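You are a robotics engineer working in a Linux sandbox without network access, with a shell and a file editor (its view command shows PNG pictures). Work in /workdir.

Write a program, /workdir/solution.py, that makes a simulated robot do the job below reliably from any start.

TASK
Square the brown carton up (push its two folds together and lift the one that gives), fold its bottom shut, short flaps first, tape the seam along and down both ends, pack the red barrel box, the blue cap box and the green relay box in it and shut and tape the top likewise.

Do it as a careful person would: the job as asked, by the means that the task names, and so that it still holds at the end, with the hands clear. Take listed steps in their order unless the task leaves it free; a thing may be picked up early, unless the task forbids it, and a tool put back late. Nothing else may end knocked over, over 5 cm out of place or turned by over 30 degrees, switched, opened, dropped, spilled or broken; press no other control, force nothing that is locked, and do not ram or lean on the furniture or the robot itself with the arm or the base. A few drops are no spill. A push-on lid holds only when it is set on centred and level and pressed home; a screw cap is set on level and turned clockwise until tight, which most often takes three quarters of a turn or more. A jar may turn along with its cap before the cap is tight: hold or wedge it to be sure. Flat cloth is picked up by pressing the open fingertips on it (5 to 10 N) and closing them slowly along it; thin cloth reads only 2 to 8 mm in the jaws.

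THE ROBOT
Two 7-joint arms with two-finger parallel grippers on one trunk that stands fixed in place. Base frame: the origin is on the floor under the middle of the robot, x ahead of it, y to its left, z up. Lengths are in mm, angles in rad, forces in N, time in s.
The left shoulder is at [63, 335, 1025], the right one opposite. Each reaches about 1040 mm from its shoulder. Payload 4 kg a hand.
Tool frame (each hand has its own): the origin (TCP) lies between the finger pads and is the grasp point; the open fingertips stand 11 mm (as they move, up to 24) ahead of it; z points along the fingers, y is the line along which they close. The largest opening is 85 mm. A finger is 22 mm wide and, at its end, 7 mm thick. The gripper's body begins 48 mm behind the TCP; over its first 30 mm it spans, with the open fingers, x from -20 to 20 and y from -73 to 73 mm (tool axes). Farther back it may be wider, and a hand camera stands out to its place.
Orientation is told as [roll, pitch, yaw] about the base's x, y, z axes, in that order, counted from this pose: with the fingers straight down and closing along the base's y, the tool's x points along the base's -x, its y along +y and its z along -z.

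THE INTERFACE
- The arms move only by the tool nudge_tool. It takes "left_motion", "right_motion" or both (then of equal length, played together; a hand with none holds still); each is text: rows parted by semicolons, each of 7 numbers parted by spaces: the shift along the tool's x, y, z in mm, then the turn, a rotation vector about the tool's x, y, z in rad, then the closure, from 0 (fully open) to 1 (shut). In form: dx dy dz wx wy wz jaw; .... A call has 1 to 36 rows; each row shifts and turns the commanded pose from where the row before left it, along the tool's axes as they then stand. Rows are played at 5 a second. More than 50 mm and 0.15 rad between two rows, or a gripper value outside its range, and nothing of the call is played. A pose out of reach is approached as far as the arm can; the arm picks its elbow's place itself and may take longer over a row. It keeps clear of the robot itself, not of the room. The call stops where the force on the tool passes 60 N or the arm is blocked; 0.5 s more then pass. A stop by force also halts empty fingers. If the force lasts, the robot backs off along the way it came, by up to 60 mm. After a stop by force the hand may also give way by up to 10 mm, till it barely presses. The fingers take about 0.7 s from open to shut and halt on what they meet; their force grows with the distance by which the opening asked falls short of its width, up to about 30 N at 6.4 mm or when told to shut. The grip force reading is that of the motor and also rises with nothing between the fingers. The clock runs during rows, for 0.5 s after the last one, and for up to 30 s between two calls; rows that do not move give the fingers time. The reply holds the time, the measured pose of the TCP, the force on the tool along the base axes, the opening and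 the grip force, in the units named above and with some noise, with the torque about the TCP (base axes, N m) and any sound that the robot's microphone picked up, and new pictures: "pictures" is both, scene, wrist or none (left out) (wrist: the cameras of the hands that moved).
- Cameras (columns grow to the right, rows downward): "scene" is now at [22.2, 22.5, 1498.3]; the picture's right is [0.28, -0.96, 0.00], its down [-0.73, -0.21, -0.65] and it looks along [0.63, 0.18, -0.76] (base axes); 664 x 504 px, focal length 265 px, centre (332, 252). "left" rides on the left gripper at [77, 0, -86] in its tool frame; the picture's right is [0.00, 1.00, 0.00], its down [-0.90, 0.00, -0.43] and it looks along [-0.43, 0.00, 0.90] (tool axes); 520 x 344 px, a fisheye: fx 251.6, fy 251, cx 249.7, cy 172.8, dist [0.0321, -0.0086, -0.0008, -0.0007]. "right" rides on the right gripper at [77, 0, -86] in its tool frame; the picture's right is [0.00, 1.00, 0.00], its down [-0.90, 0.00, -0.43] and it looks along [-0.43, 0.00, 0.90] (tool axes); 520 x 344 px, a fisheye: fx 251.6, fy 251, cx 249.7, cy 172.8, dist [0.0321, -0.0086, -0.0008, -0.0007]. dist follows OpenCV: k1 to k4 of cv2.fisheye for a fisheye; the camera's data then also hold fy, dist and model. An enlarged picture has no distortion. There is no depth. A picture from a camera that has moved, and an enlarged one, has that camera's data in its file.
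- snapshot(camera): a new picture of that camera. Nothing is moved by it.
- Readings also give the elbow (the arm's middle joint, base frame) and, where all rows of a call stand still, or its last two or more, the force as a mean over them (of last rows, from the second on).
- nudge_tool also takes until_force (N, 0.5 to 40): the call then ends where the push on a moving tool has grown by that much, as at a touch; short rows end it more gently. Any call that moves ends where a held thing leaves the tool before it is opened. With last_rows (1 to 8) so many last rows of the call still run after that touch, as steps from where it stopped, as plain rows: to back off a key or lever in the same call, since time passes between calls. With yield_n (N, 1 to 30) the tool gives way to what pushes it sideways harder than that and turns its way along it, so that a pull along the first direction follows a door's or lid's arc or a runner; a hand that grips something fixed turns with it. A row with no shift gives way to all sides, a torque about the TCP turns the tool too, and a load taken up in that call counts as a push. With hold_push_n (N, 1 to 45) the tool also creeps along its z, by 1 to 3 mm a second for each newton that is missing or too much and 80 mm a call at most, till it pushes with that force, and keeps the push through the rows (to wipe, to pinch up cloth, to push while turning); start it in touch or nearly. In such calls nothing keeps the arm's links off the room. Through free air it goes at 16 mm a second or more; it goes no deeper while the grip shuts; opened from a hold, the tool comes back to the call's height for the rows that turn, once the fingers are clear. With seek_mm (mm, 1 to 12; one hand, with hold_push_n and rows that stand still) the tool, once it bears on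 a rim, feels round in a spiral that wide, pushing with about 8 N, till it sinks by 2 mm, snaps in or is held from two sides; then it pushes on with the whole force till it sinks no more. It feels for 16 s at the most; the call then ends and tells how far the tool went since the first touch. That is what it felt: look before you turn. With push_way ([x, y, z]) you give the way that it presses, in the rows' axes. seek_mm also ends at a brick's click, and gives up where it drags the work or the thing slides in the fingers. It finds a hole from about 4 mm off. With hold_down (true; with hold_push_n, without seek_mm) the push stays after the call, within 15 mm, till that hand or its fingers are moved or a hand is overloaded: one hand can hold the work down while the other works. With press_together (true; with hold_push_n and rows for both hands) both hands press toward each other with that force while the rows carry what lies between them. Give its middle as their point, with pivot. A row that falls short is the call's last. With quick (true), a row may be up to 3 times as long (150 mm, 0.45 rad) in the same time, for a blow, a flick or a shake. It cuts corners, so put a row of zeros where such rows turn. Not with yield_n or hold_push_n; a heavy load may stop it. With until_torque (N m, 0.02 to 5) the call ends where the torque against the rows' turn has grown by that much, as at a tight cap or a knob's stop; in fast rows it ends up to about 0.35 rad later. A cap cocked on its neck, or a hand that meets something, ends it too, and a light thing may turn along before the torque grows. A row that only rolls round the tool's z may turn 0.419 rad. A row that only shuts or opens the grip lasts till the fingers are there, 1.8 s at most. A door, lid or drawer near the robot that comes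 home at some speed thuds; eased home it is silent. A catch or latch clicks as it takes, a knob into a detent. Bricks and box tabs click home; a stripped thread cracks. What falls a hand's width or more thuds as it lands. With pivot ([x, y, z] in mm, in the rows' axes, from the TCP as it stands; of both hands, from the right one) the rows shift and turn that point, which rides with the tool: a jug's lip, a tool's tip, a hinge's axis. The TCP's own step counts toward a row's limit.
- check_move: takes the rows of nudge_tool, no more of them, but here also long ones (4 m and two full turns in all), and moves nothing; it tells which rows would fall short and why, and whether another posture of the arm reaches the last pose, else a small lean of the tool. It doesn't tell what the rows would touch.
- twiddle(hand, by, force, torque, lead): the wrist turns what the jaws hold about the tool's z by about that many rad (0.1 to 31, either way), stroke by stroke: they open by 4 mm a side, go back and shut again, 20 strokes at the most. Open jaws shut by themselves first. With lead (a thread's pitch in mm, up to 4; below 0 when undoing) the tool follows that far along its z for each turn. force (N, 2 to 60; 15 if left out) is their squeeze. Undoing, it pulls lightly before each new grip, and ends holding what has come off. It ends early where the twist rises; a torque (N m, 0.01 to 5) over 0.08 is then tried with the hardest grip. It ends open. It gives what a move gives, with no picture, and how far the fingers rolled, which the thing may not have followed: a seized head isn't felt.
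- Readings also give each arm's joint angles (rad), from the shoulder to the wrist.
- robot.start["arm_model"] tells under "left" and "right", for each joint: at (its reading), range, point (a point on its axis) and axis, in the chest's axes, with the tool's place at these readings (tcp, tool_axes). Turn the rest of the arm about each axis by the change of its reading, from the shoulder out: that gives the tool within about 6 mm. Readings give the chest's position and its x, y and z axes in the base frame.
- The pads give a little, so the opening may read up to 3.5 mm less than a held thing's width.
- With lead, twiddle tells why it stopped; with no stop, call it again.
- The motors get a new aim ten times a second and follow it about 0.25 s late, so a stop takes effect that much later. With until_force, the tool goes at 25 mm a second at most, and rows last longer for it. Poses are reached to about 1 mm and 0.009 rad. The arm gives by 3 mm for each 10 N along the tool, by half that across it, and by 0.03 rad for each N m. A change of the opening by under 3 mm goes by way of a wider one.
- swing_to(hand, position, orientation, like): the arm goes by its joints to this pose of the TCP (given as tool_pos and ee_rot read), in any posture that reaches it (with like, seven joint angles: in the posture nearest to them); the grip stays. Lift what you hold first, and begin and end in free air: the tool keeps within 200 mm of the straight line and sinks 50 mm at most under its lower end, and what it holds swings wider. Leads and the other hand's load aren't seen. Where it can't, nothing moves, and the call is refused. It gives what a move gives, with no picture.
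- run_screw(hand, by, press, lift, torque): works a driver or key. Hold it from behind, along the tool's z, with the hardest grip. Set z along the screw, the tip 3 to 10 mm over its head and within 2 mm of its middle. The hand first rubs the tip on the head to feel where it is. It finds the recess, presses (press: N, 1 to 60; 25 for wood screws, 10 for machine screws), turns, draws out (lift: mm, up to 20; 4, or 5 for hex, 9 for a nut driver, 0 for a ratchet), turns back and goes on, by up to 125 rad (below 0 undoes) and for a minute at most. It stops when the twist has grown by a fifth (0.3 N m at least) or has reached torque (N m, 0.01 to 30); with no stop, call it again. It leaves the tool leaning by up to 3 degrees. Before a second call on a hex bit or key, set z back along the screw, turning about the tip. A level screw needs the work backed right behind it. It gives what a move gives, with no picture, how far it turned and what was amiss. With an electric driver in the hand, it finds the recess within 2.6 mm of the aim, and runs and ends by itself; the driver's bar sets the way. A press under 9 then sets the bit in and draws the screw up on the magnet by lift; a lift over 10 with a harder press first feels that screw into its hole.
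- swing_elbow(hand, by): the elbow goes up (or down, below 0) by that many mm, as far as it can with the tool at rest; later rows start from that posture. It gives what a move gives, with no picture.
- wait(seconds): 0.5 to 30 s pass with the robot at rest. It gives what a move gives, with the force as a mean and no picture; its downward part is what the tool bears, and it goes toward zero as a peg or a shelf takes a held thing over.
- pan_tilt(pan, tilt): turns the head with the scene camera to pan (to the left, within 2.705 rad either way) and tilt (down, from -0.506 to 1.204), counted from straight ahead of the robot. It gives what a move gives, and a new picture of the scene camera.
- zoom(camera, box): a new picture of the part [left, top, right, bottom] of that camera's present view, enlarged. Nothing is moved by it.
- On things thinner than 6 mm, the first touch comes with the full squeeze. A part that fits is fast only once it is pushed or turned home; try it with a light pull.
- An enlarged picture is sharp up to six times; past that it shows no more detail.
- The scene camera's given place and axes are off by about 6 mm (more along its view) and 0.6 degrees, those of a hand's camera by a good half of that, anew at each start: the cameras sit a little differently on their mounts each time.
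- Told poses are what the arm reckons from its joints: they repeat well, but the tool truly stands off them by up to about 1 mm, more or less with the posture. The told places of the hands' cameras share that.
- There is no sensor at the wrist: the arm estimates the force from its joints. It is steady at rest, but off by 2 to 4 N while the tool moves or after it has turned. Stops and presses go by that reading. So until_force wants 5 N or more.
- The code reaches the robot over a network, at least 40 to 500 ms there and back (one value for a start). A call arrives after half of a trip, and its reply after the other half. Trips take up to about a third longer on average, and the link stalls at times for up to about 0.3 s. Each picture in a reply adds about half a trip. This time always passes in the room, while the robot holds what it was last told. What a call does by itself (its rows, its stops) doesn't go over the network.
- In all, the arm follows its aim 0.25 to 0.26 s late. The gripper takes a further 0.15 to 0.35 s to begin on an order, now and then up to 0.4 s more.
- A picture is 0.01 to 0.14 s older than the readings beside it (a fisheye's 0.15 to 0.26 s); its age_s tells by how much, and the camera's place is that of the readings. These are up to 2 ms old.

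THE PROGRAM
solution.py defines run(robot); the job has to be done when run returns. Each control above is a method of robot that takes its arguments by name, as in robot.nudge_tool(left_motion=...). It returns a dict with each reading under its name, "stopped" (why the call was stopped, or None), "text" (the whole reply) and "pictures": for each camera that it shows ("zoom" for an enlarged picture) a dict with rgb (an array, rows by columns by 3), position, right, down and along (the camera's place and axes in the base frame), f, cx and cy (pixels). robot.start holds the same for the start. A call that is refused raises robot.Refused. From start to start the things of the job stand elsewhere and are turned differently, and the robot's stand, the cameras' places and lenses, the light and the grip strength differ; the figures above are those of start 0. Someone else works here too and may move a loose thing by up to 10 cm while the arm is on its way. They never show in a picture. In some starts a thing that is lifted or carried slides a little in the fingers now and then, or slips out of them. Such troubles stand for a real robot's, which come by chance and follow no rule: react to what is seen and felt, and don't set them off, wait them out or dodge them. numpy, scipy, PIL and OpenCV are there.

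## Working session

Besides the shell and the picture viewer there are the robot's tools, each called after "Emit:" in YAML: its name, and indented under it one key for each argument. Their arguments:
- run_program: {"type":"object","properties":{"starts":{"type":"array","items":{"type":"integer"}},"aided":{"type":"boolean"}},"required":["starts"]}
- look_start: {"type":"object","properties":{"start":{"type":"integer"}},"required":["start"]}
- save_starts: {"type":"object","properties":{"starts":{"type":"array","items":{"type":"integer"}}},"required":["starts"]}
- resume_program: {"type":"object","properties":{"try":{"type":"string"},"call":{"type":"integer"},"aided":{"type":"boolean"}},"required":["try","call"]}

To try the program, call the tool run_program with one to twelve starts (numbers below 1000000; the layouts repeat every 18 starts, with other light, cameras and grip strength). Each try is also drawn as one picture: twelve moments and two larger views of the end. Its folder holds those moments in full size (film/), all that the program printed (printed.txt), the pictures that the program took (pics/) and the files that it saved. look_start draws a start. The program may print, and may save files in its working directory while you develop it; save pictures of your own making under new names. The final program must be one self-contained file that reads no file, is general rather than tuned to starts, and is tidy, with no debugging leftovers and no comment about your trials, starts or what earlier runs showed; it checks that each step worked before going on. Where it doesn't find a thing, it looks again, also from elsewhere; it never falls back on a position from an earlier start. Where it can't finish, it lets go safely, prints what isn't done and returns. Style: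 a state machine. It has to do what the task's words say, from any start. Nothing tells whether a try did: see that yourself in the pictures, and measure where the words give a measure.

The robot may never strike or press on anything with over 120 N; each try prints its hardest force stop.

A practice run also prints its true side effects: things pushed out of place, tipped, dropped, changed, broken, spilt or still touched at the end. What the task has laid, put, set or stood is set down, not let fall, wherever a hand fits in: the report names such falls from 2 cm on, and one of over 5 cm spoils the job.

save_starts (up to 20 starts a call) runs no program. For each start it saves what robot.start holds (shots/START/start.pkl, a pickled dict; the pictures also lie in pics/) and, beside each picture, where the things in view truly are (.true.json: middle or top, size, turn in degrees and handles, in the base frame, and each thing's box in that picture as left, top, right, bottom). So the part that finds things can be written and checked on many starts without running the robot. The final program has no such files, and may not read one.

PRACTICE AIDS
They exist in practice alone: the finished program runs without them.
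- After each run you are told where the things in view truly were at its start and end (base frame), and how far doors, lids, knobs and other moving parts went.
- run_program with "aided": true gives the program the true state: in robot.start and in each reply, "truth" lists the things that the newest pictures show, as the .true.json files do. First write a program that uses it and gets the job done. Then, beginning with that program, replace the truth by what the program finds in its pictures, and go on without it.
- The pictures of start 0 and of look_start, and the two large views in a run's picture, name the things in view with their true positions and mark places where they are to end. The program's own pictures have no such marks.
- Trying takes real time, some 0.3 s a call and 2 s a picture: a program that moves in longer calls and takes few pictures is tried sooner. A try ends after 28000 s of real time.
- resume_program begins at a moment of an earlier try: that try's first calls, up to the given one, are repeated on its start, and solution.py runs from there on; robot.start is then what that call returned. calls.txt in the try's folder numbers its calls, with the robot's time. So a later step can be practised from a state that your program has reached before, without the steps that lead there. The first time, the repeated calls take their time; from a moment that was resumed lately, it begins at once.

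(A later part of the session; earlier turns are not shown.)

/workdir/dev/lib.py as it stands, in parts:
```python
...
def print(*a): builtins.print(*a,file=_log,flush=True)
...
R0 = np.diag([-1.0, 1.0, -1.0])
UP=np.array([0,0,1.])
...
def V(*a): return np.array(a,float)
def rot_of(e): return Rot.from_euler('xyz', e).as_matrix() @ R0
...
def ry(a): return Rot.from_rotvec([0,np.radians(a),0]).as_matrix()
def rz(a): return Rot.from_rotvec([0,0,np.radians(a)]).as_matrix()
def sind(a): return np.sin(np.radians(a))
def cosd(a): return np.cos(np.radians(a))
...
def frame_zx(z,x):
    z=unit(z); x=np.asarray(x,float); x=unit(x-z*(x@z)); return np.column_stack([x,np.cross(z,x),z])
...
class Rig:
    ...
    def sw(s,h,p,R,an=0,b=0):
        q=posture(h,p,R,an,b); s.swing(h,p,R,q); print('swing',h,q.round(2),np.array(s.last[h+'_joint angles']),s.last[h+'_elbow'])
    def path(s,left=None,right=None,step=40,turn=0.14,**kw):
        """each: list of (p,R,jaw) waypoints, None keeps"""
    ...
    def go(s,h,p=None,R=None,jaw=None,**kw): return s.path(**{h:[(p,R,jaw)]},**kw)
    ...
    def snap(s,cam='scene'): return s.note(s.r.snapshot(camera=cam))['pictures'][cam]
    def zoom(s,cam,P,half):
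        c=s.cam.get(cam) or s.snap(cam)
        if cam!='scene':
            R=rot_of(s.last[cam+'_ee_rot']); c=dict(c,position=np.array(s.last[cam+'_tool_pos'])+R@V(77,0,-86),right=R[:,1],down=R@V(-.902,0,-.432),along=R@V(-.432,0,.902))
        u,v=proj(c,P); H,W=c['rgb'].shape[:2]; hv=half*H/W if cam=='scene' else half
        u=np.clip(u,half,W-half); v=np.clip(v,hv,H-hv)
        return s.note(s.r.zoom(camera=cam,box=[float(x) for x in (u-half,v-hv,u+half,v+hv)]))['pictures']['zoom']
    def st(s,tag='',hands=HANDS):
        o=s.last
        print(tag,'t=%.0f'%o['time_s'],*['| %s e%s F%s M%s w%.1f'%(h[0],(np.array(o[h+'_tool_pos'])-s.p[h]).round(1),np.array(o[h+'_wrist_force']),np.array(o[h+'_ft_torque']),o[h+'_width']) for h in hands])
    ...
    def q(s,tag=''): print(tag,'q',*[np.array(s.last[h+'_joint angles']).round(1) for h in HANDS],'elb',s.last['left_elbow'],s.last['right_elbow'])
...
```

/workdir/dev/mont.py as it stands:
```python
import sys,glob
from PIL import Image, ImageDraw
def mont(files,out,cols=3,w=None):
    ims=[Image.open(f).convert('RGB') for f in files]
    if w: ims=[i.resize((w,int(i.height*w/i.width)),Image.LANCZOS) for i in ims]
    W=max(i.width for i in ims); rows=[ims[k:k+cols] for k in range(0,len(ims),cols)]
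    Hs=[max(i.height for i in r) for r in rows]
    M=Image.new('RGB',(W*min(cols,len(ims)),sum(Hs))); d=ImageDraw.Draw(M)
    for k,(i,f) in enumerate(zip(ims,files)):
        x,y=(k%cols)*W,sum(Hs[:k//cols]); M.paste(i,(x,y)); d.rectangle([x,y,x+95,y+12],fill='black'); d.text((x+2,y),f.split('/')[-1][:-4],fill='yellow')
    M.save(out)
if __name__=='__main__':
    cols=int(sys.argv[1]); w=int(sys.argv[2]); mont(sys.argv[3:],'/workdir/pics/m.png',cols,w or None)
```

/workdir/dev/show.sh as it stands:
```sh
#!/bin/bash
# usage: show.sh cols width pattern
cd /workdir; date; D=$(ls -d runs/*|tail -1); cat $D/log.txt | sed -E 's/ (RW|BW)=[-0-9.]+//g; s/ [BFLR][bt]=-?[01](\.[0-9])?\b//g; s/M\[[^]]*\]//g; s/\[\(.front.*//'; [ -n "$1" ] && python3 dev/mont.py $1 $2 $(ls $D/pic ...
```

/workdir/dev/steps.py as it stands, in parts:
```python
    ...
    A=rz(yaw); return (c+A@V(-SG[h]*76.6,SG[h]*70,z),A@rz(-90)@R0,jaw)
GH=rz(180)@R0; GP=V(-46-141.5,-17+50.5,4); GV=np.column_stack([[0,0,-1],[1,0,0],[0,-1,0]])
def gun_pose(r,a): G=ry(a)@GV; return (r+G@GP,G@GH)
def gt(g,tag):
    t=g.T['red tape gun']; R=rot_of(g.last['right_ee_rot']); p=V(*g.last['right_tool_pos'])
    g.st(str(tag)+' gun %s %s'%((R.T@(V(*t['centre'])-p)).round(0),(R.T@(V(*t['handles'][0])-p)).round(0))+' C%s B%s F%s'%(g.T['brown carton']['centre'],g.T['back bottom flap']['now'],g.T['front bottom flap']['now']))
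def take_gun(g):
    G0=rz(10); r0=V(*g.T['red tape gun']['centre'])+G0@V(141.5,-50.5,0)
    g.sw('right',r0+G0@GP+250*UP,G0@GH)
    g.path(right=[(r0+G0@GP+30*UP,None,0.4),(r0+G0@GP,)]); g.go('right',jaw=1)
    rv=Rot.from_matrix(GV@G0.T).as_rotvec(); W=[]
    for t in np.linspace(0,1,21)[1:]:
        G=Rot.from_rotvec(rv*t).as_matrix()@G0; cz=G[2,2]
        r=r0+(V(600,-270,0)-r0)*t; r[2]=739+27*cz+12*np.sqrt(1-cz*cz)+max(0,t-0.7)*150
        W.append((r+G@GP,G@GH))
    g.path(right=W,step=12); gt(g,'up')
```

View /workdir/runs/023_start2/film.png

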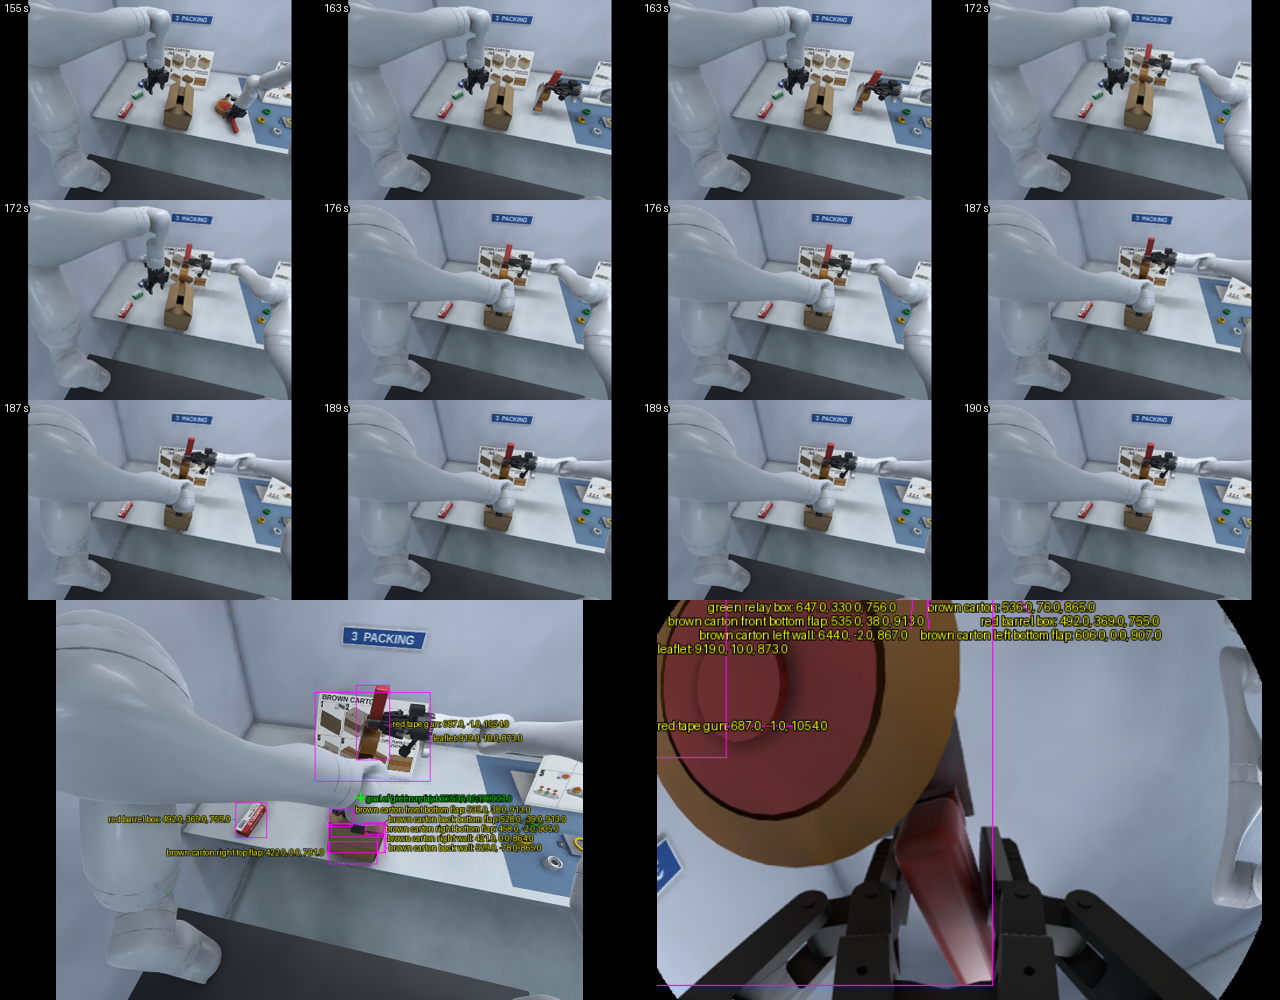

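```bash
cd /workdir; cat > dev/e1.py <<'E'
def run(robot):
    g=Rig(robot); T=g.T; g.snap()
    c=V(537,-0.5,740)
    r=lambda x,z,y=0: c+V(x,y,173.6+z)
    RL=frame_zx(V(.707*sind(30),-.707*sind(30),-cosd(30)),V(-1,1,0)); tip=RL@V(11,0,11)
    g.path(left=[(r(-65,70)-tip,RL,0),(r(-65,-8)-tip,)],step=15); gt(g,'hold')
    g.path(right=[gun_pose(r(127,-50),20),gun_pose(r(119,-50),20)],step=4); gt(g,'wall')
    for z in (-25,0): g.path(right=[gun_pose(r(119,z),20)],step=6); gt(g,z)
    g.path(right=[gun_pose(r(*w),20) for w in ((120,8),(118,15),(110,17),(103,15),(100,11))],step=6); gt(g,'corner'); g.zoom('scene',r(40,0),50)
    for x in (70,40,10):
        g.path(right=[gun_pose(r(x,10),20)],step=6); gt(g,x)
    g.zoom('scene',r(40,0),50); g.snap('left')
    g.path(left=[(r(-65,40)-tip,),(r(-65,100,100)-tip,),(r(90,110,120),frame_zx(V(0,-.3,-1),V(0,1,0)))],step=15); gt(g,'left off')
    g.zoom('scene',r(40,0),50); g.snap('left'); g.zoom('left',r(70,0),80)
E
cat dev/lib.py dev/steps.py dev/e1.py > solution.py; python3 dev/fake.py 23 59; sed -i 's/; s\/M\\\[/; s\/ +\/ \/g; s\/M\\[/' dev/show.sh
```

```text
ok calls 17 left ymax 297 arm gap 215
```

Emit:
resume_program:
  try: "023_start2"
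  call: 59
  aided: true

```text
start 2: the program ran to its end; ended at 198 s after 16 calls; force stops 0; side effects: w gun is still touched; picture: runs/024_start2/film.png
truly, at the start (base frame, mm): brown carton middle [609.0, 67.0, 742.0], turned -90.0 degrees; red barrel box middle [492.0, 369.0, 755.0], turned 170.0 degrees; brown carton inside top [566.0, 67.0, 818.0], turned -90.0 degrees; blue cap box middle [788.0, 323.0, 758.0], turned -32.0 degrees; green relay box middle [647.0, 330.0, 756.0], turned 145.0 degrees; brown carton back bottom flap middle [521.0, -83.0, 751.0], turned to 0.0 degrees (shut 90.0, open 0.0); brown carton back wall middle [607.0, -83.0, 751.0], turned to 178.0 degrees (shut 90.0, open 0.0); brown carton back top flap middle [694.0, -84.0, 751.0], turned to 0.0 degrees (shut 90.0, open 0.0); brown carton front bottom flap middle [522.0, 67.0, 742.0], turned to 0.0 degrees (shut 90.0, open 0.0); brown carton left bottom flap middle [526.0, 102.0, 748.0], turned to 0.0 degrees (shut 90.0, open 0.0); brown carton left wall middle [609.0, 102.0, 748.0], turned to 2.0 degrees (shut 90.0, open 0.0); brown carton front top flap middle [695.0, 66.0, 742.0], turned to 0.0 degrees (shut 90.0, open 0.0); brown carton left top flap middle [691.0, 101.0, 748.0], turned to 0.0 degrees (shut 90.0, open 0.0); red tape gun middle [609.0, -331.0, 769.0], turned 10.0 degrees; leaflet middle [919.0, 10.0, 873.0], turned -90.0 degrees
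truly, at the end (base frame, mm): brown carton middle [540.0, 77.0, 864.0], turned 180.0 degrees; red barrel box middle [492.0, 369.0, 755.0], turned 170.0 degrees; brown carton inside top [540.0, 0.0, 906.0], turned 180.0 degrees; blue cap box middle [788.0, 323.0, 758.0], turned -32.0 degrees; green relay box middle [647.0, 330.0, 756.0], turned 145.0 degrees; red tape gun middle [640.0, 0.0, 1037.0], turned 176.0 degrees; brown carton front bottom flap middle [540.0, 39.0, 912.0], turned to 90.4 degrees (shut 90.0, open 0.0); brown carton left bottom flap middle [611.0, 1.0, 904.0], turned to 95.6 degrees (shut 90.0, open 0.0); brown carton left wall middle [649.0, 0.0, 864.0], turned to 87.6 degrees (shut 90.0, open 0.0); brown carton back bottom flap middle [534.0, -38.0, 912.0], turned to 90.5 degrees (shut 90.0, open 0.0); brown carton right bottom flap middle [463.0, 0.0, 905.0], turned to 95.0 degrees (shut 90.0, open 0.0); brown carton back wall middle [533.0, -76.0, 864.0], turned to 92.4 degrees (shut 90.0, open 0.0); brown carton front top flap middle [540.0, 76.0, 778.0], turned to 1.3 degrees (shut 90.0, open 0.0); brown carton left top flap middle [649.0, 0.0, 782.0], turned to 0.0 degrees (shut 90.0, open 0.0); brown carton right wall middle [425.0, 1.0, 864.0], turned to 87.6 degrees (shut 90.0, open 0.0); brown carton right top flap middle [425.0, 1.0, 782.0], turned to 0.0 degrees (shut 90.0, open 0.0)
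truly, parts that move: brown carton back bottom flap turns from 90 (shut) to 0 (open) degrees: 0 at the start, 0 to 90.5 on the way, 90.5 at the end; brown carton back wall turns from 90 (shut) to 0 (open) degrees: 178 at the start, 92.4 to 178 on the way, 92.4 at the end; brown carton back top flap turns from 90 (shut) to 0 (open) degrees: 0 at the start, 0 to 0.9 on the way, 0.5 at the end; brown carton front bottom flap turns from 90 (shut) to 0 (open) degrees: 0 at the start, 0 to 90.4 on the way, 90.4 at the end; brown carton left bottom flap turns from 90 (shut) to 0 (open) degrees: 0 at the start, 0 to 95.6 on the way, 95.6 at the end; brown carton left wall turns from 90 (shut) to 0 (open) degrees: 2 at the start, 2 to 87.6 on the way, 87.6 at the end; brown carton front top flap turns from 90 (shut) to 0 (open) degrees: 0 at the start, 0 to 1.3 on the way, 1.3 at the end; brown carton left top flap turns from 90 (shut) to 0 (open) degrees: 0 at the start, 0 to 0 on the way, 0 at the end
```

```bash
cd /workdir; dev/show.sh 3 480 "" 6
```

```text
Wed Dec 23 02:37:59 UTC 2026
hold gun [ 48. -18. 6.] [-46. 0. 1.] C[541.0, 76.0, 864.0] B88.9 F89.4 t=177 | l e[ 1.2 -1.7 7.6] F[ 1. -2.3 12.1]  w86.5 | r e[-0.4 0.4 -1.1] F[-1.3 -0.9 -3.8]  w22.0
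wall gun [ 47. -18. 6.] [-46. 0. 0.] C[541.0, 77.0, 864.0] B90.1 F90.4 t=178 | l e[ 1.3 -1.4 6.6] F[ 1.3 -2.3 11.5]  w86.5 | r e[ 1.6 -1. -0.6] F[ 0.6 -1.7 -3.8]  w22.0
 ! ['heard: rip']
-25 gun [ 47. -19. 5.] [-46. 0. 0.] C[541.0, 77.0, 864.0] B90.4 F90.4 t=180 | l e[ 1.3 -1.1 6.5] F[ 1.3 -2.2 11.8]  w86.5 | r e[ 0.9 -0.8 -0.9] F[ 0.5 -1.2 -4.8]  w22.3
0 gun [ 47. -19. 5.] [-45. 1. 1.] C[540.0, 77.0, 864.0] B90.4 F90.4 t=182 | l e[ 1.3 -0.9 6.5] F[ 1.1 -2. 12.1]  w86.5 | r e[ 1.3 -0.5 -1.4] F[ 0.1 -2. -3.6]  w22.3
 ! ['heard: rip']
corner gun [ 48. -18. 6.] [-46. -0. 1.] C[540.0, 77.0, 864.0] B90.4 F90.4 t=185 | l e[ 1.4 -0.9 6.5] F[ 1.9 -1.6 11.3]  w86.5 | r e[-0.3 0.6 1.6] F[-2.8 -0.7 1.6]  w22.0
 ! ['heard: rip']
70 gun [ 48. -17. 4.] [-46. -1. 2.] C[540.0, 77.0, 864.0] B90.5 F90.4 t=187 | l e[ 1.3 -0.9 6.4] F[ 2.4 -1.9 11.5]  w86.5 | r e[-0. 0.7 -0. ] F[-2.6 -1.5 2.5]  w22.0
 ! ['heard: rip']
40 gun [ 47. -16. 4.] [-46. -0. 2.] C[540.0, 77.0, 864.0] B90.5 F90.4 t=189 | l e[ 1.3 -0.9 6.4] F[ 2.6 -1.9 11.4]  w86.5 | r e[-0.5 0.9 -0.3] F[-3.1 -1.4 2.2]  w22.0
 ! ['heard: rip']
10 gun [ 48. -17. 4.] [-47. -1. 2.] C[540.0, 77.0, 864.0] B90.5 F90.4 t=190 | l e[ 1.3 -0.9 6.4] F[ 2.7 -1.5 11.1]  w86.5 | r e[-0.3 0.4 -0.4] F[-2.4 -1.2 4.3]  w22.0
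left off gun [ 48. -17. 4.] [-46. -1. 2.] C[540.0, 77.0, 864.0] B90.5 F90.4 t=197 | l e[-1.1 -0.2 -0.6] F[2.4 1.3 2.3]  w85.2 | r e[-0.6 0.7 -0.5] F[-2.6 -2.3 3.1]  w22.0
```

View /workdir/pics/m.png

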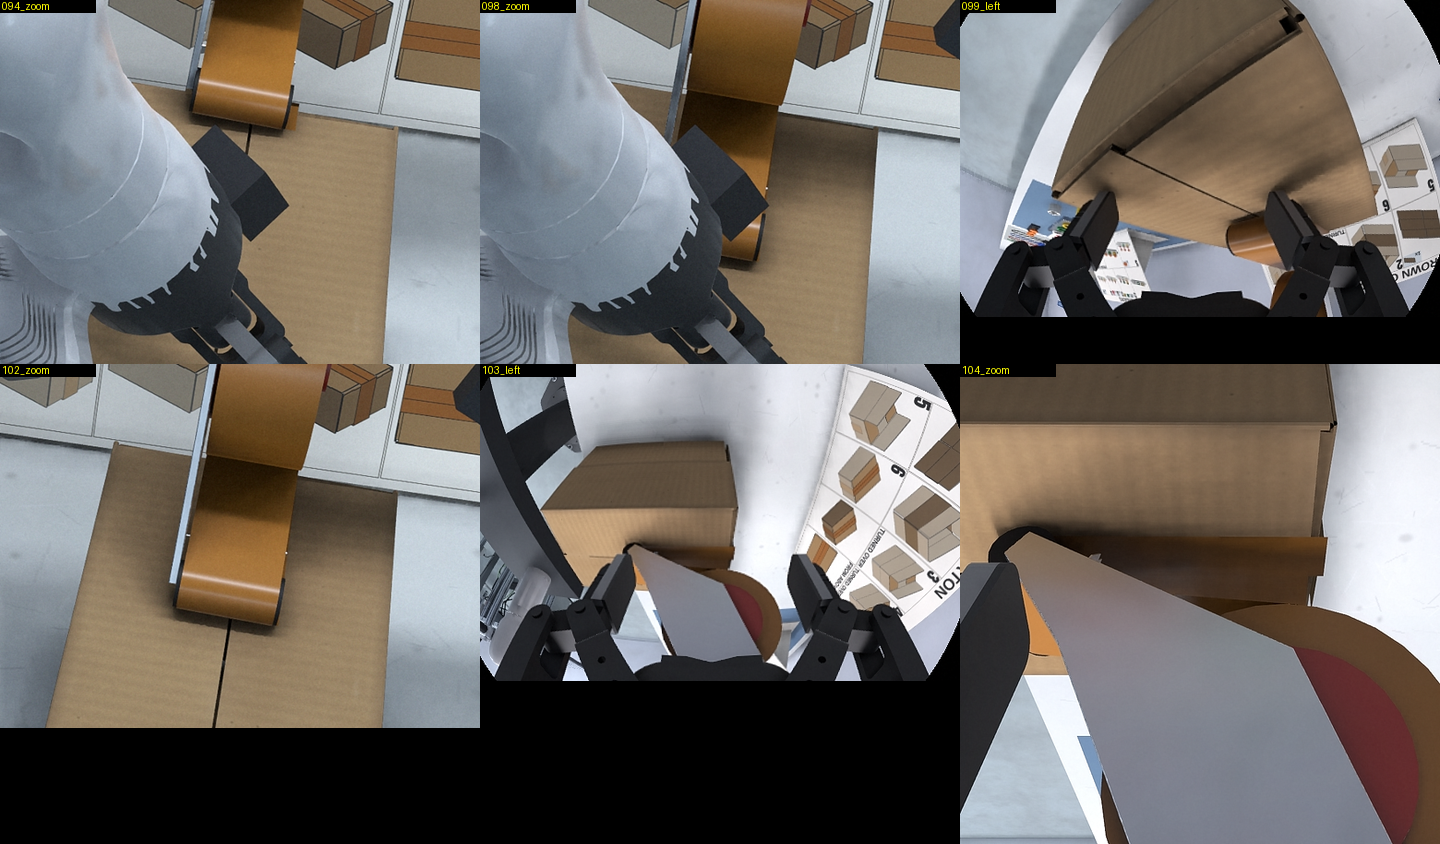

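```bash
cd /workdir
tail -1 runs/024_start2/calls.txt; cat > dev/e1.py <<'E'
def run(robot):
    g=Rig(robot); T=g.T; g.snap()
    c=V(537,0.5,740)
    r=lambda x,z,y=0: c+V(x,y,173.6+z)
    RL=frame_zx(V(0,-sind(35),-cosd(35)),V(0,1,0)); tip=RL@V(11,0,11)
    g.path(left=[(r(40,40,60)-tip,RL,0),(r(40,-6,55)-tip,)],step=15); gt(g,'hold')
    for x,a in ((-30,0),(-70,-25),(-103,-45)):
        g.path(right=[gun_pose(r(x,10),a)],step=10); gt(g,x)
    g.path(right=[gun_pose(r(*w),-55) for w in ((-113,10),(-121,8),(-124,0),(-122,-8),(-119,-20))],step=6); gt(g,'corner'); g.zoom('scene',r(-113,-20),40)
    g.path(right=[gun_pose(r(-119,-62),-55)],step=6); gt(g,'down'); g.zoom('scene',r(-113,-20),40)
    for a in (-45,-37,-30,-22):
        g.path(right=[gun_pose(r(-119,-62),a)],step=8); gt(g,a)
    g.zoom('scene',r(-113,-20),40)
    g.path(right=[gun_pose(r(-160,-62),-22)],step=8); gt(g,'away');g.zoom('scene',r(-113,-20),40)
    g.path(right=[gun_pose(r(-165,-62,-80),-22)],step=8); gt(g,'away');g.zoom('scene',r(-113,-20),40)
E
cat dev/lib.py dev/steps.py dev/e1.py > solution.py; python3 dev/fake.py 24 75
```

```text
75 197.6 s zoom
.3] M[-0.24  0.23 -0.27] w85.2 | r e[-0.  0.  0.] F[-2.6 -2.3  3.1] M[ 0.07  0.55 -0.61] w22.0
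-103 gun [ 253. -192.    3.] [ 201. -272.    2.] C[540.0, 77.0, 864.0] B90.5 F90.4 t=0 | l e[-0. -0.  0.] F[2.4 1.3 2.3] M[-0.24  0.23 -0.27] w85.2 | r e[-0.  0.  0.] F[-2.6 -2.3  3.1] M[ 0.07  0.55 -0.61] w22.0
UNREACHABLE right 6 16 [-0.28  0.66 -0.47  2.53 -1.69  1.29  1.01] [ 289.62   -3.5  1058.59]
Traceback (most recent call last):
  File "/workdir/dev/fake.py", line 36, in <module>
    try: ns['run'](f)
         ~~~~~~~~~^^^
  File "/workdir/solution.py", line 249, in run
    g.path(right=[gun_pose(r(*w),-55) for w in ((-113,10),(-121,8),(-124,0),(-122,-8),(-119,-20))],step=6); gt(g,'corner'); g.zoom('scene',r(-113,-20),40)
    ~~~~~~^^^^^^^^^^^^^^^^^^^^^^^^^^^^^^^^^^^^^^^^^^^^^^^^^^^^^^^^^^^^^^^^^^^^^^^^^^^^^^^^^^^^^^^^^^^^^^^^
  File "/workdir/solution.py", line 108, in path
    if err>0.02: print('UNREACHABLE',h,k,n,q,dense[h][k][0]); raise RuntimeError('reach')
                                                              ^^^^^^^^^^^^^^^^^^^^^^^^^^^
RuntimeError: reach
```

```bash
cd /workdir; sed -i 's/,-55)/,-44)/g; s/(-103,-45)/(-103,-40)/; s/for a in (-45,-37,-30,-22)/for a in (-37,-30,-22)/; s/r(-160,-62),-22/r(-150,-62),-22/; s/r(-165,-62,-80)/r(-155,-62,-80)/' dev/e1.py; cat dev/lib.py dev/steps.py dev/e1.py > solution.py; python3 dev/fake.py 24 75
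```

```text
ok calls 18 left ymax 263 arm gap 194
```

Emit:
resume_program:
  try: "024_start2"
  call: 75
  aided: true

```text
start 2: the program crashed; ended at 216 s after 8 calls; force stops 0; side effects: w carton front bottom is still touched; w gun is still touched; picture: runs/025_start2/film.png
truly, at the start (base frame, mm): brown carton middle [609.0, 67.0, 742.0], turned -90.0 degrees; red barrel box middle [492.0, 369.0, 755.0], turned 170.0 degrees; brown carton inside top [566.0, 67.0, 818.0], turned -90.0 degrees; blue cap box middle [788.0, 323.0, 758.0], turned -32.0 degrees; green relay box middle [647.0, 330.0, 756.0], turned 145.0 degrees; brown carton back bottom flap middle [521.0, -83.0, 751.0], turned to 0.0 degrees (shut 90.0, open 0.0); brown carton back wall middle [607.0, -83.0, 751.0], turned to 178.0 degrees (shut 90.0, open 0.0); brown carton back top flap middle [694.0, -84.0, 751.0], turned to 0.0 degrees (shut 90.0, open 0.0); brown carton front bottom flap middle [522.0, 67.0, 742.0], turned to 0.0 degrees (shut 90.0, open 0.0); brown carton left bottom flap middle [526.0, 102.0, 748.0], turned to 0.0 degrees (shut 90.0, open 0.0); brown carton left wall middle [609.0, 102.0, 748.0], turned to 2.0 degrees (shut 90.0, open 0.0); brown carton front top flap middle [695.0, 66.0, 742.0], turned to 0.0 degrees (shut 90.0, open 0.0); brown carton left top flap middle [691.0, 101.0, 748.0], turned to 0.0 degrees (shut 90.0, open 0.0); red tape gun middle [609.0, -331.0, 769.0], turned 10.0 degrees; leaflet middle [919.0, 10.0, 873.0], turned -90.0 degrees
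truly, at the end (base frame, mm): brown carton middle [540.0, 76.0, 864.0], turned 180.0 degrees; red barrel box middle [492.0, 369.0, 755.0], turned 170.0 degrees; brown carton inside top [540.0, -1.0, 906.0], turned 180.0 degrees; blue cap box middle [788.0, 323.0, 758.0], turned -32.0 degrees; green relay box middle [647.0, 330.0, 756.0], turned 145.0 degrees; brown carton front bottom flap middle [540.0, 38.0, 912.0], turned to 90.5 degrees (shut 90.0, open 0.0); brown carton left bottom flap middle [611.0, 0.0, 904.0], turned to 95.6 degrees (shut 90.0, open 0.0); red tape gun middle [360.0, 0.0, 1011.0], turned 3.0 degrees; brown carton back bottom flap middle [534.0, -40.0, 912.0], turned to 90.4 degrees (shut 90.0, open 0.0); brown carton right bottom flap middle [463.0, -2.0, 905.0], turned to 95.0 degrees (shut 90.0, open 0.0); brown carton back wall middle [533.0, -78.0, 864.0], turned to 92.4 degrees (shut 90.0, open 0.0); brown carton front top flap middle [540.0, 76.0, 778.0], turned to 0.1 degrees (shut 90.0, open 0.0); brown carton right wall middle [425.0, 0.0, 864.0], turned to 87.6 degrees (shut 90.0, open 0.0); brown carton back top flap middle [533.0, -77.0, 778.0], turned to 1.6 degrees (shut 90.0, open 0.0); brown carton right top flap middle [425.0, 0.0, 781.0], turned to 0.0 degrees (shut 90.0, open 0.0); leaflet middle [919.0, 10.0, 873.0], turned -90.0 degrees
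truly, parts that move: brown carton back bottom flap turns from 90 (shut) to 0 (open) degrees: 0 at the start, 0 to 90.5 on the way, 90.4 at the end; brown carton back wall turns from 90 (shut) to 0 (open) degrees: 178 at the start, 92.4 to 178 on the way, 92.4 at the end; brown carton back top flap turns from 90 (shut) to 0 (open) degrees: 0 at the start, 0 to 1.7 on the way, 1.6 at the end; brown carton front bottom flap turns from 90 (shut) to 0 (open) degrees: 0 at the start, 0 to 90.5 on the way, 90.5 at the end; brown carton left bottom flap turns from 90 (shut) to 0 (open) degrees: 0 at the start, 0 to 95.6 on the way, 95.6 at the end; brown carton left wall turns from 90 (shut) to 0 (open) degrees: 2 at the start, 2 to 87.6 on the way, 87.6 at the end; brown carton front top flap turns from 90 (shut) to 0 (open) degrees: 0 at the start, -0.1 to 1.3 on the way, 0.1 at the end; brown carton left top flap turns from 90 (shut) to 0 (open) degrees: 0 at the start, 0 to 0 on the way, 0 at the end
Traceback (most recent call last):
  File "solution.py", line 250, in run
    g.path(right=[gun_pose(r(-119,-62),-44)],step=6); gt(g,'down'); g.zoom('scene',r(-113,-20),40)
    ~~~~~~^^^^^^^^^^^^^^^^^^^^^^^^^^^^^^^^^^^^^^^^^^
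  File "solution.py", line 133, in path
    if np.linalg.norm(e)>8+np.linalg.norm(o[h+'_wrist_force']) or a>0.08: print('  OFF',h,e,a,o[h+'_joint angles']); raise RuntimeError('off')
                                                                                                                     ^^^^^^^^^^^^^^^^^^^^^^^^^
RuntimeError: off
```

```bash
cd /workdir; dev/show.sh 3 480 "zoom" 6
```

```text
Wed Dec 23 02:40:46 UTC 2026
hold gun [ 48. -16. 4.] [-46. -0. 2.] C[540.0, 76.0, 864.0] B90.5 F90.4 t=201 | l e[ 0. -0.5 5.5] F[ 0.4 2.3 13.4]  w85.6 | r e[-0.2 -0.2 -0.1] F[-2.1 -0.3 3.4]  w22.0
 ! ['heard: rip, rip']
-30 gun [ 47. -16. 3.] [-47. -2. 2.] C[540.0, 76.0, 864.0] B90.5 F90.4 t=204 | l e[ 0. -0.9 5.4] F[ 0.8 0.9 13.3]  w85.6 | r e[-0.9 0.3 1. ] F[-3. 0.7 7. ]  w22.9
 ! ['heard: rip']
-70 gun [ 45. -19. 3.] [-49. 3. 4.] C[540.0, 75.0, 864.0] B90.4 F90.4 t=207 | l e[ 0. -1.2 5.3] F[ 1.4 0. 12.2]  w85.6 | r e[ 0.5 -0.5 -3.7] F[-2.7 0.2 2.2]  w22.9
 ! ['heard: rip']
-103 gun [ 45. -19. 3.] [-48. 2. 3.] C[540.0, 75.0, 864.0] B90.4 F90.4 t=210 | l e[ 0. -1.2 5.3] F[ 1.8 0.3 11.9]  w85.6 | r e[-0.2 0. -6.3] F[-3.8 0.1 2.6]  w22.9
 ! ['heard: rip']
corner gun [ 38. -26. 2.] [-50. 11. 4.] C[540.0, 75.0, 864.0] B90.4 F90.4 t=213 | l e[ 0. -1.1 5.3] F[ 1.5 0.9 12.1]  w85.6 | r e[-0.7 0.5 -4.9] F[-5.1 -1.5 5.6]  w27.3
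 ! ['heard: rip']
 OFF right [ 0.55 0.4 -3.55] 0.08402454736360476 [-0.23, 0.869, -0.401, 2.487, -1.663, 1.285, 1.045]
```

View /workdir/pics/m.png

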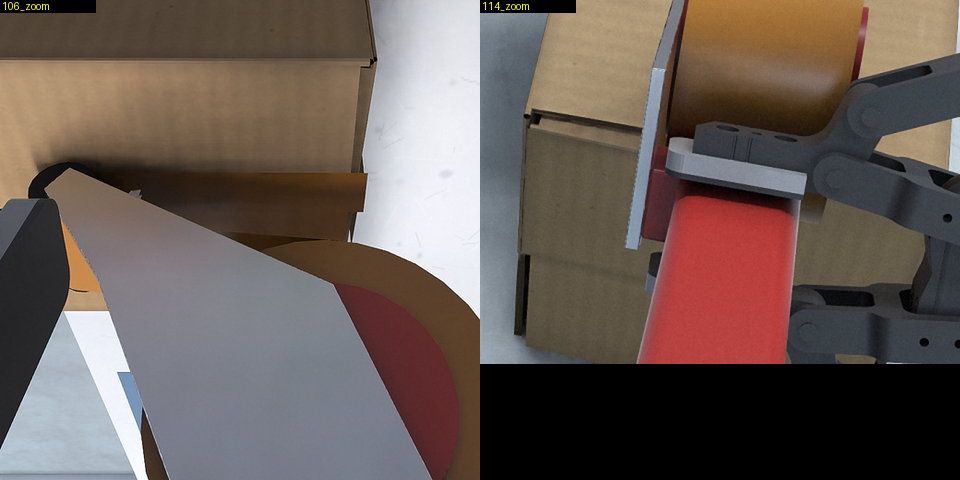

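```bash
cd /workdir
python3 - <<'E'
s=open('dev/steps.py').read()
s=s.replace("GH=rz(180)@R0; GP=V(-46-141.5,-17+50.5,4)","GH=ry(18)@rz(180)@R0; GP=V(-47-141.5,-17+50.5,4)")
a=s.index("def gt("); b=s.index("def take_gun")
s=s[:a]+'''def gt(g,tag):
    T=g.T; t=T['red tape gun']; R=rot_of(g.last['right_ee_rot'])@GH.T; p=V(*g.last['right_tool_pos']); C=V(*t['centre']); d=V(*t['handles'][0])-C
    a=np.degrees(np.arctan2(d[0],d[2]))+10.5; r=C+ry(a)@GV@V(141.5,-50.5,0); c=(V(*T['front bottom flap']['pivot'])+V(*T['back bottom flap']['pivot']))/2+V(0,0,1.6)
    g.st(str(tag)+' slip%s roller%s a%.0f c%s B%s F%s'%((R.T@(C-p)-V(47,17,-4)).round(0),(r-c).round(0),a,c,T['back bottom flap']['now'],T['front bottom flap']['now']),['right'])
'''+s[b:]
s=s.replace("g.sw('right',r0+G0@GP+250*UP,G0@GH)","g.sw('right',r0+G0@GP+200*UP,G0@GH)")
open('dev/steps.py','w').write(s)
s=open('dev/lib.py').read().replace("or a>0.08","or a>0.15"); open('dev/lib.py','w').write(s)
E
cat > dev/e1.py <<'E'
def run(robot):
    g=Rig(robot); T=g.T; g.snap()
    c=V(537,-0.5,740)
    r=lambda x,z,y=0: c+V(x,y,173.6+z)
    RL=frame_zx(V(.707*sind(30),-.707*sind(30),-cosd(30)),V(-1,1,0)); tip=RL@V(11,0,11)
    g.path(left=[(r(-65,70)-tip,RL,0),(r(-65,-8)-tip,)],step=15)
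    take_gun(g); g.snap('right')
    g.path(right=[gun_pose(r(143,-50,-150),10),gun_pose(r(140,-50),20)],step=15); gt(g,'ready'); g.q()
    g.path(right=[gun_pose(r(127,-50),20),gun_pose(r(119,-50),20)],step=4); gt(g,'wall')
    g.path(right=[gun_pose(r(*w),20) for w in ((119,0),(120,8),(118,15),(110,17),(103,15),(100,11),(10,11))],step=8); gt(g,'half')
    R2=frame_zx(V(0,-sind(35),-cosd(35)),V(0,1,0)); tip2=R2@V(11,0,11)
    g.path(left=[(r(-65,30)-tip,),(r(-65,40,100)-tip,),(r(40,40,70)-tip2,R2),(r(40,-6,55)-tip2,)],step=20); gt(g,'hold')
    for x,a in ((-50,-20),(-103,-50)):
        g.path(right=[gun_pose(r(x,11),a)],step=10); gt(g,x)
    g.path(right=[gun_pose(r(*w),-62) for w in ((-120,11),(-132,9),(-135,0),(-132,-15))],step=8); gt(g,'corner')
    g.path(right=[gun_pose(r(-120,-20),-62)],step=4); gt(g,'in'); g.q()
    g.path(right=[gun_pose(r(-120,-62),-62)],step=6); gt(g,'down'); g.zoom('scene',r(-113,-20),40)
    for a in (-48,-38,-30,-22):
        g.path(right=[gun_pose(r(-120,-62),a)],step=8); gt(g,a)
    g.zoom('scene',r(-113,-20),40)
    g.path(right=[gun_pose(r(-150,-62),-22)],step=8); gt(g,'away')
    g.path(right=[gun_pose(r(-155,-62,-70),-22)],step=8); gt(g,'away');g.zoom('scene',r(-113,-20),40)
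E
cat dev/lib.py dev/steps.py dev/e1.py > solution.py; python3 dev/fake.py 21 48
```

```text
ok calls 30 left ymax 280 arm gap 162
```

Emit:
resume_program:
  try: "019_start2"
  call: 47
  aided: true

```text
start 2: the program ran to its end; ended at 221 s after 35 calls; force stops 0; side effects: w carton front bottom is still touched; w carton back bottom is still touched; picture: runs/026_start2/film.png
truly, at the start (base frame, mm): brown carton middle [609.0, 67.0, 742.0], turned -90.0 degrees; red barrel box middle [492.0, 369.0, 755.0], turned 170.0 degrees; brown carton inside top [566.0, 67.0, 818.0], turned -90.0 degrees; blue cap box middle [788.0, 323.0, 758.0], turned -32.0 degrees; green relay box middle [647.0, 330.0, 756.0], turned 145.0 degrees; brown carton back bottom flap middle [521.0, -83.0, 751.0], turned to 0.0 degrees (shut 90.0, open 0.0); brown carton back wall middle [607.0, -83.0, 751.0], turned to 178.0 degrees (shut 90.0, open 0.0); brown carton back top flap middle [694.0, -84.0, 751.0], turned to 0.0 degrees (shut 90.0, open 0.0); brown carton front bottom flap middle [522.0, 67.0, 742.0], turned to 0.0 degrees (shut 90.0, open 0.0); brown carton left bottom flap middle [526.0, 102.0, 748.0], turned to 0.0 degrees (shut 90.0, open 0.0); brown carton left wall middle [609.0, 102.0, 748.0], turned to 2.0 degrees (shut 90.0, open 0.0); brown carton front top flap middle [695.0, 66.0, 742.0], turned to 0.0 degrees (shut 90.0, open 0.0); brown carton left top flap middle [691.0, 101.0, 748.0], turned to 0.0 degrees (shut 90.0, open 0.0); red tape gun middle [609.0, -331.0, 769.0], turned 10.0 degrees; leaflet middle [919.0, 10.0, 873.0], turned -90.0 degrees
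truly, at the end (base frame, mm): brown carton middle [551.0, 150.0, 864.0], turned 142.0 degrees; red barrel box middle [492.0, 369.0, 755.0], turned 170.0 degrees; brown carton inside top [505.0, 89.0, 906.0], turned 142.0 degrees; blue cap box middle [788.0, 323.0, 758.0], turned -32.0 degrees; green relay box middle [647.0, 330.0, 756.0], turned 145.0 degrees; brown carton left bottom flap middle [561.0, 47.0, 905.0], turned to 95.3 degrees (shut 90.0, open 0.0); brown carton front bottom flap middle [529.0, 121.0, 924.0], turned to 71.3 degrees (shut 90.0, open 0.0); brown carton back bottom flap middle [471.0, 56.0, 935.0], turned to 53.1 degrees (shut 90.0, open 0.0); brown carton back wall middle [452.0, 32.0, 864.0], turned to 92.6 degrees (shut 90.0, open 0.0); brown carton right bottom flap middle [443.0, 135.0, 905.0], turned to 94.6 degrees (shut 90.0, open 0.0); brown carton front top flap middle [551.0, 149.0, 778.0], turned to 0.7 degrees (shut 90.0, open 0.0); brown carton back top flap middle [453.0, 33.0, 778.0], turned to 1.0 degrees (shut 90.0, open 0.0); brown carton right wall middle [413.0, 159.0, 864.0], turned to 87.4 degrees (shut 90.0, open 0.0); brown carton right top flap middle [414.0, 160.0, 782.0], turned to 0.0 degrees (shut 90.0, open 0.0); red tape gun middle [588.0, -167.0, 789.0], turned 151.0 degrees; leaflet middle [919.0, 10.0, 873.0], turned -90.0 degrees
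truly, parts that move: brown carton back bottom flap turns from 90 (shut) to 0 (open) degrees: 0 at the start, 0 to 90.4 on the way, 53.1 at the end; brown carton back wall turns from 90 (shut) to 0 (open) degrees: 178 at the start, 92.4 to 178 on the way, 92.6 at the end; brown carton back top flap turns from 90 (shut) to 0 (open) degrees: 0 at the start, 0 to 1.1 on the way, 1 at the end; brown carton front bottom flap turns from 90 (shut) to 0 (open) degrees: 0 at the start, 0 to 90.4 on the way, 71.3 at the end; brown carton left bottom flap turns from 90 (shut) to 0 (open) degrees: 0 at the start, 0 to 95.6 on the way, 95.3 at the end; brown carton left wall turns from 90 (shut) to 0 (open) degrees: 2 at the start, 2 to 2 on the way, 2 at the end; brown carton front top flap turns from 90 (shut) to 0 (open) degrees: 0 at the start, 0 to 1.4 on the way, 0.7 at the end; brown carton left top flap turns from 90 (shut) to 0 (open) degrees: 0 at the start, 0 to 6.7 on the way, 1.4 at the end
```

```bash
cd /workdir; dev/show.sh 4 380 "" 4
```

```text
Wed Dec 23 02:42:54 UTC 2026
swing right [-0.01 0.77 0. 1. 0.06 1.68 0.18] [-0.02 0.76 0.01 1. 0.06 1.68 0.19] [351.0, -340.1, 1329.0]
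 elbow right 24 -> 24 [-0.7 0.7 -0.2]
 elbow right 26 -> 21 [ 0. 0. -0.1]
 elbow right 27 -> 9 [-0.2 0.2 -0.4]
up slip[ 1. 0. -2.] roller[ 63. -268. -119.] a0 c[537. 0. 913.6] B90.4 F90.4 t=171 | r e[ 0. 0.1 -0.1] F[-3.9 -1.3 -4.8]  w22.0
ready slip[102. 6. 34.] roller[ 120. -34. -156.] a17 c[537. 0.5 913.6] B90.4 F90.4 t=176 | r e[-0.2 0.3 -1.9] F[-3.3 -0.7 -4.9]  w22.0
 q [ 0.9 0.4 0.3 2. -0.7 0.3 -2.3] [-0.1 1.4 -0.5 0.7 -1.5 1.4 -1.3] elb [165.0, 209.0, 1414.2] [473.9, -375.2, 1081.9]
 elbow right 29 -> 4 [-0.2 0.5 0. ]
wall slip[101. 14. 32.] roller[ 116. -31. -161.] a13 c[537. 0. 913.6] B90.4 F90.4 t=181 | r e[0. 0.4 0.2] F[-2. -0.5 -5. ]  w22.9
half slip[82. 72. 29.] roller[ 128. -29. -122.] a-11 c[537. 0. 913.6] B90.4 F90.4 t=187 | r e[ 1.3 -0.2 0.4] F[ 0.6 -2.7 -3.8]  w29.4
 STOP stopped in row 4 (left hand): the held thing left the tool; the comman
hold slip[106. 37. 18.] roller[ 80. -108. -122.] a5 c[501.5 90.5 913.6] B53.7 F73.8 t=192 | r e[ 0.7 0.4 -0.2] F[-2.1 0. -4.2]  w23.2
-50 slip[107. 27. 47.] roller[ 78. -138. -79.] a-31 c[501.5 90.5 913.6] B53.7 F73.9 t=197 | r e[ 1. -0.4 -1.6] F[-2.6 -1.4 -3.9]  w22.9
 STOP stopped in row 5 (right hand): the held thing left the tool; the comma
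-103 slip[347. -53. 168.] roller[ -26. -258. -24.] a112 c[502. 91. 913.6] B53.3 F72.3 t=202 | r e[-0.3 -0.1 0.8] F[-3.6 0.1 -1. ]  w0.0
corner slip[356. -59. 167.] roller[ -26. -258. -24.] a112 c[502. 91. 913.6] B53.2 F72.1 t=205 | r e[-0.6 0.1 1.2] F[-5. -0.4 0. ]  w0.0
in slip[343. -61. 167.] roller[ -26. -258. -24.] a112 c[502. 91. 913.6] B53.2 F72.0 t=207 | r e[-0.5 0.4 1. ] F[-3.1 0.3 0.7]  w0.0
 q [ 0.3 0.7 0.1 1.5 -0.8 1.1 -1.3] [ 0. 0.9 -0.1 2.4 -1.4 1.6 1.2] elb [318.8, 265.0, 1350.0] [398.1, -333.9, 1276.0]
down slip[323. -23. 167.] roller[ -26. -258. -24.] a112 c[502. 91. 913.6] B53.2 F71.8 t=209 | r e[-0.6 0. 0.6] F[-4. -0.1 -0.4]  w0.0
-48 slip[312. 17. 166.] roller[ -26. -258. -24.] a112 c[502. 91. 913.6] B53.1 F71.7 t=211 | r e[-0.7 0. 1. ] F[-3.8 -0.6 -0.6]  w0.0
-38 slip[296. 46. 168.] roller[ -26. -258. -24.] a112 c[502. 91. 913.6] B53.1 F71.5 t=213 | r e[-0.3 -0.2 0.8] F[-3.4 -1. -1.1]  w0.0
-30 slip[280. 67. 168.] roller[ -26. -258. -24.] a112 c[502. 91. 913.6] B53.1 F71.4 t=214 | r e[-0.1 -0.2 0.3] F[-4.2 -0.5 -1.1]  w0.0
-22 slip[263. 87. 166.] roller[ -25. -258. -24.] a112 c[501.5 91. 913.6] B53.1 F71.3 t=216 | r e[-0.4 0. 0.1] F[-3. -0.8 0.4]  w0.0
away slip[275. 115. 166.] roller[ -25. -258. -24.] a112 c[501.5 91. 913.6] B53.1 F71.3 t=218 | r e[-0.7 0.1 0.5] F[-3.5 -0.4 -1.4]  w0.0
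away slip[277. 119. 96.] roller[ -25. -258. -24.] a112 c[501.5 91. 913.6] B53.1 F71.3 t=220 | r e[-0.2 0.2 0.4] F[-4.2 -1.1 -0.4]  w0.0
```

View /workdir/pics/m.png

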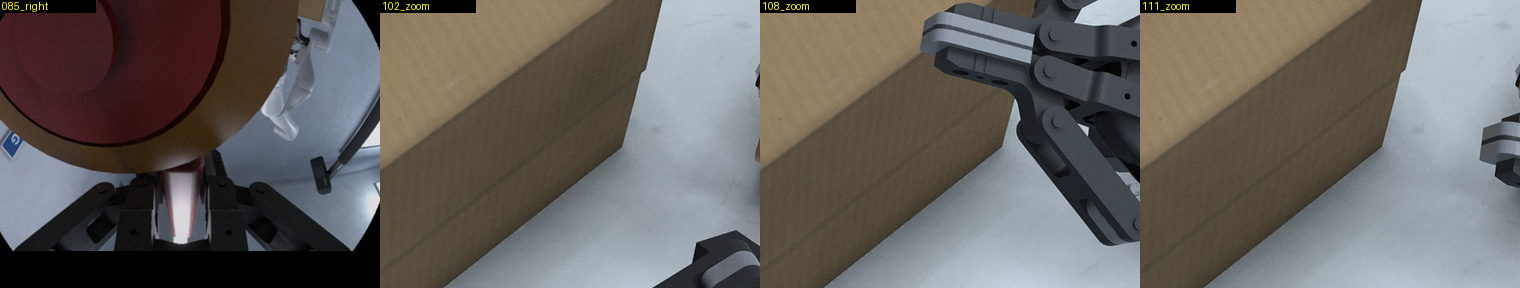

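```bash
cd /workdir
cp dev/e1.py dev/e_tape.py; cut -c1-60 runs/026_start2/calls.txt | sed -n '55,64p' | tr '\n' ';'
cat > dev/e1.py <<'E'
def run(robot):
    g=Rig(robot); T=g.T; T.pop('red tape gun')
    g.sw('right',V(480,-380,1000),rz(10)@GH); g.snap('right')
    G0=rz(10); r0=V(*T['red tape gun']['centre'])+G0@V(141.5,-50.5,0)
    g.path(right=[(r0+G0@GP+60*UP,None,0.4),(r0+G0@GP,)]); g.go('right',jaw=1)
    rv=Rot.from_matrix(GV@G0.T).as_rotvec(); W=[]
    for t in np.linspace(0,1,21)[1:]:
        G=Rot.from_rotvec(rv*t).as_matrix()@G0; cz=G[2,2]
        r=r0+(V(r0[0]-150,-270,0)-r0)*t; r[2]=739+27*cz+12*np.sqrt(1-cz*cz)+max(0,t-0.7)*150
        W.append((r+G@GP,G@GH))
    g.swmax['right']=50; g.path(right=W,step=12)
    def slip():
        R=rot_of(g.last['right_ee_rot'])@GH.T; return (R.T@(V(*T['red tape gun']['centre'])-g.last['right_tool_pos'])-V(47,17,-4)).round(0)
    out=[slip()]
    for k in range(6):
        g.path(right=[gun_pose(V(560,-150,880),10),gun_pose(V(520,0 if k%2==0 else -250,900),0)],step=15 if k<4 else 40); out.append(slip())
        if g.last['right_width']<10: break
    builtins.print(g.last['right_finger_force'],*out)
E
cat dev/lib.py dev/steps.py dev/e1.py > solution.py
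```

```text
55 164.5 s nudge_tool;56 165.7 s swing_elbow;57 167.8 s nudge_tool;58 169.5 s swing_elbow;59 170.6 s nudge_tool;60 170.9 s snapshot;61 176.3 s nudge_tool;62 177.3 s nudge_tool;63 179.1 s swing_elbow;64 180.9 s nudge_tool;
```

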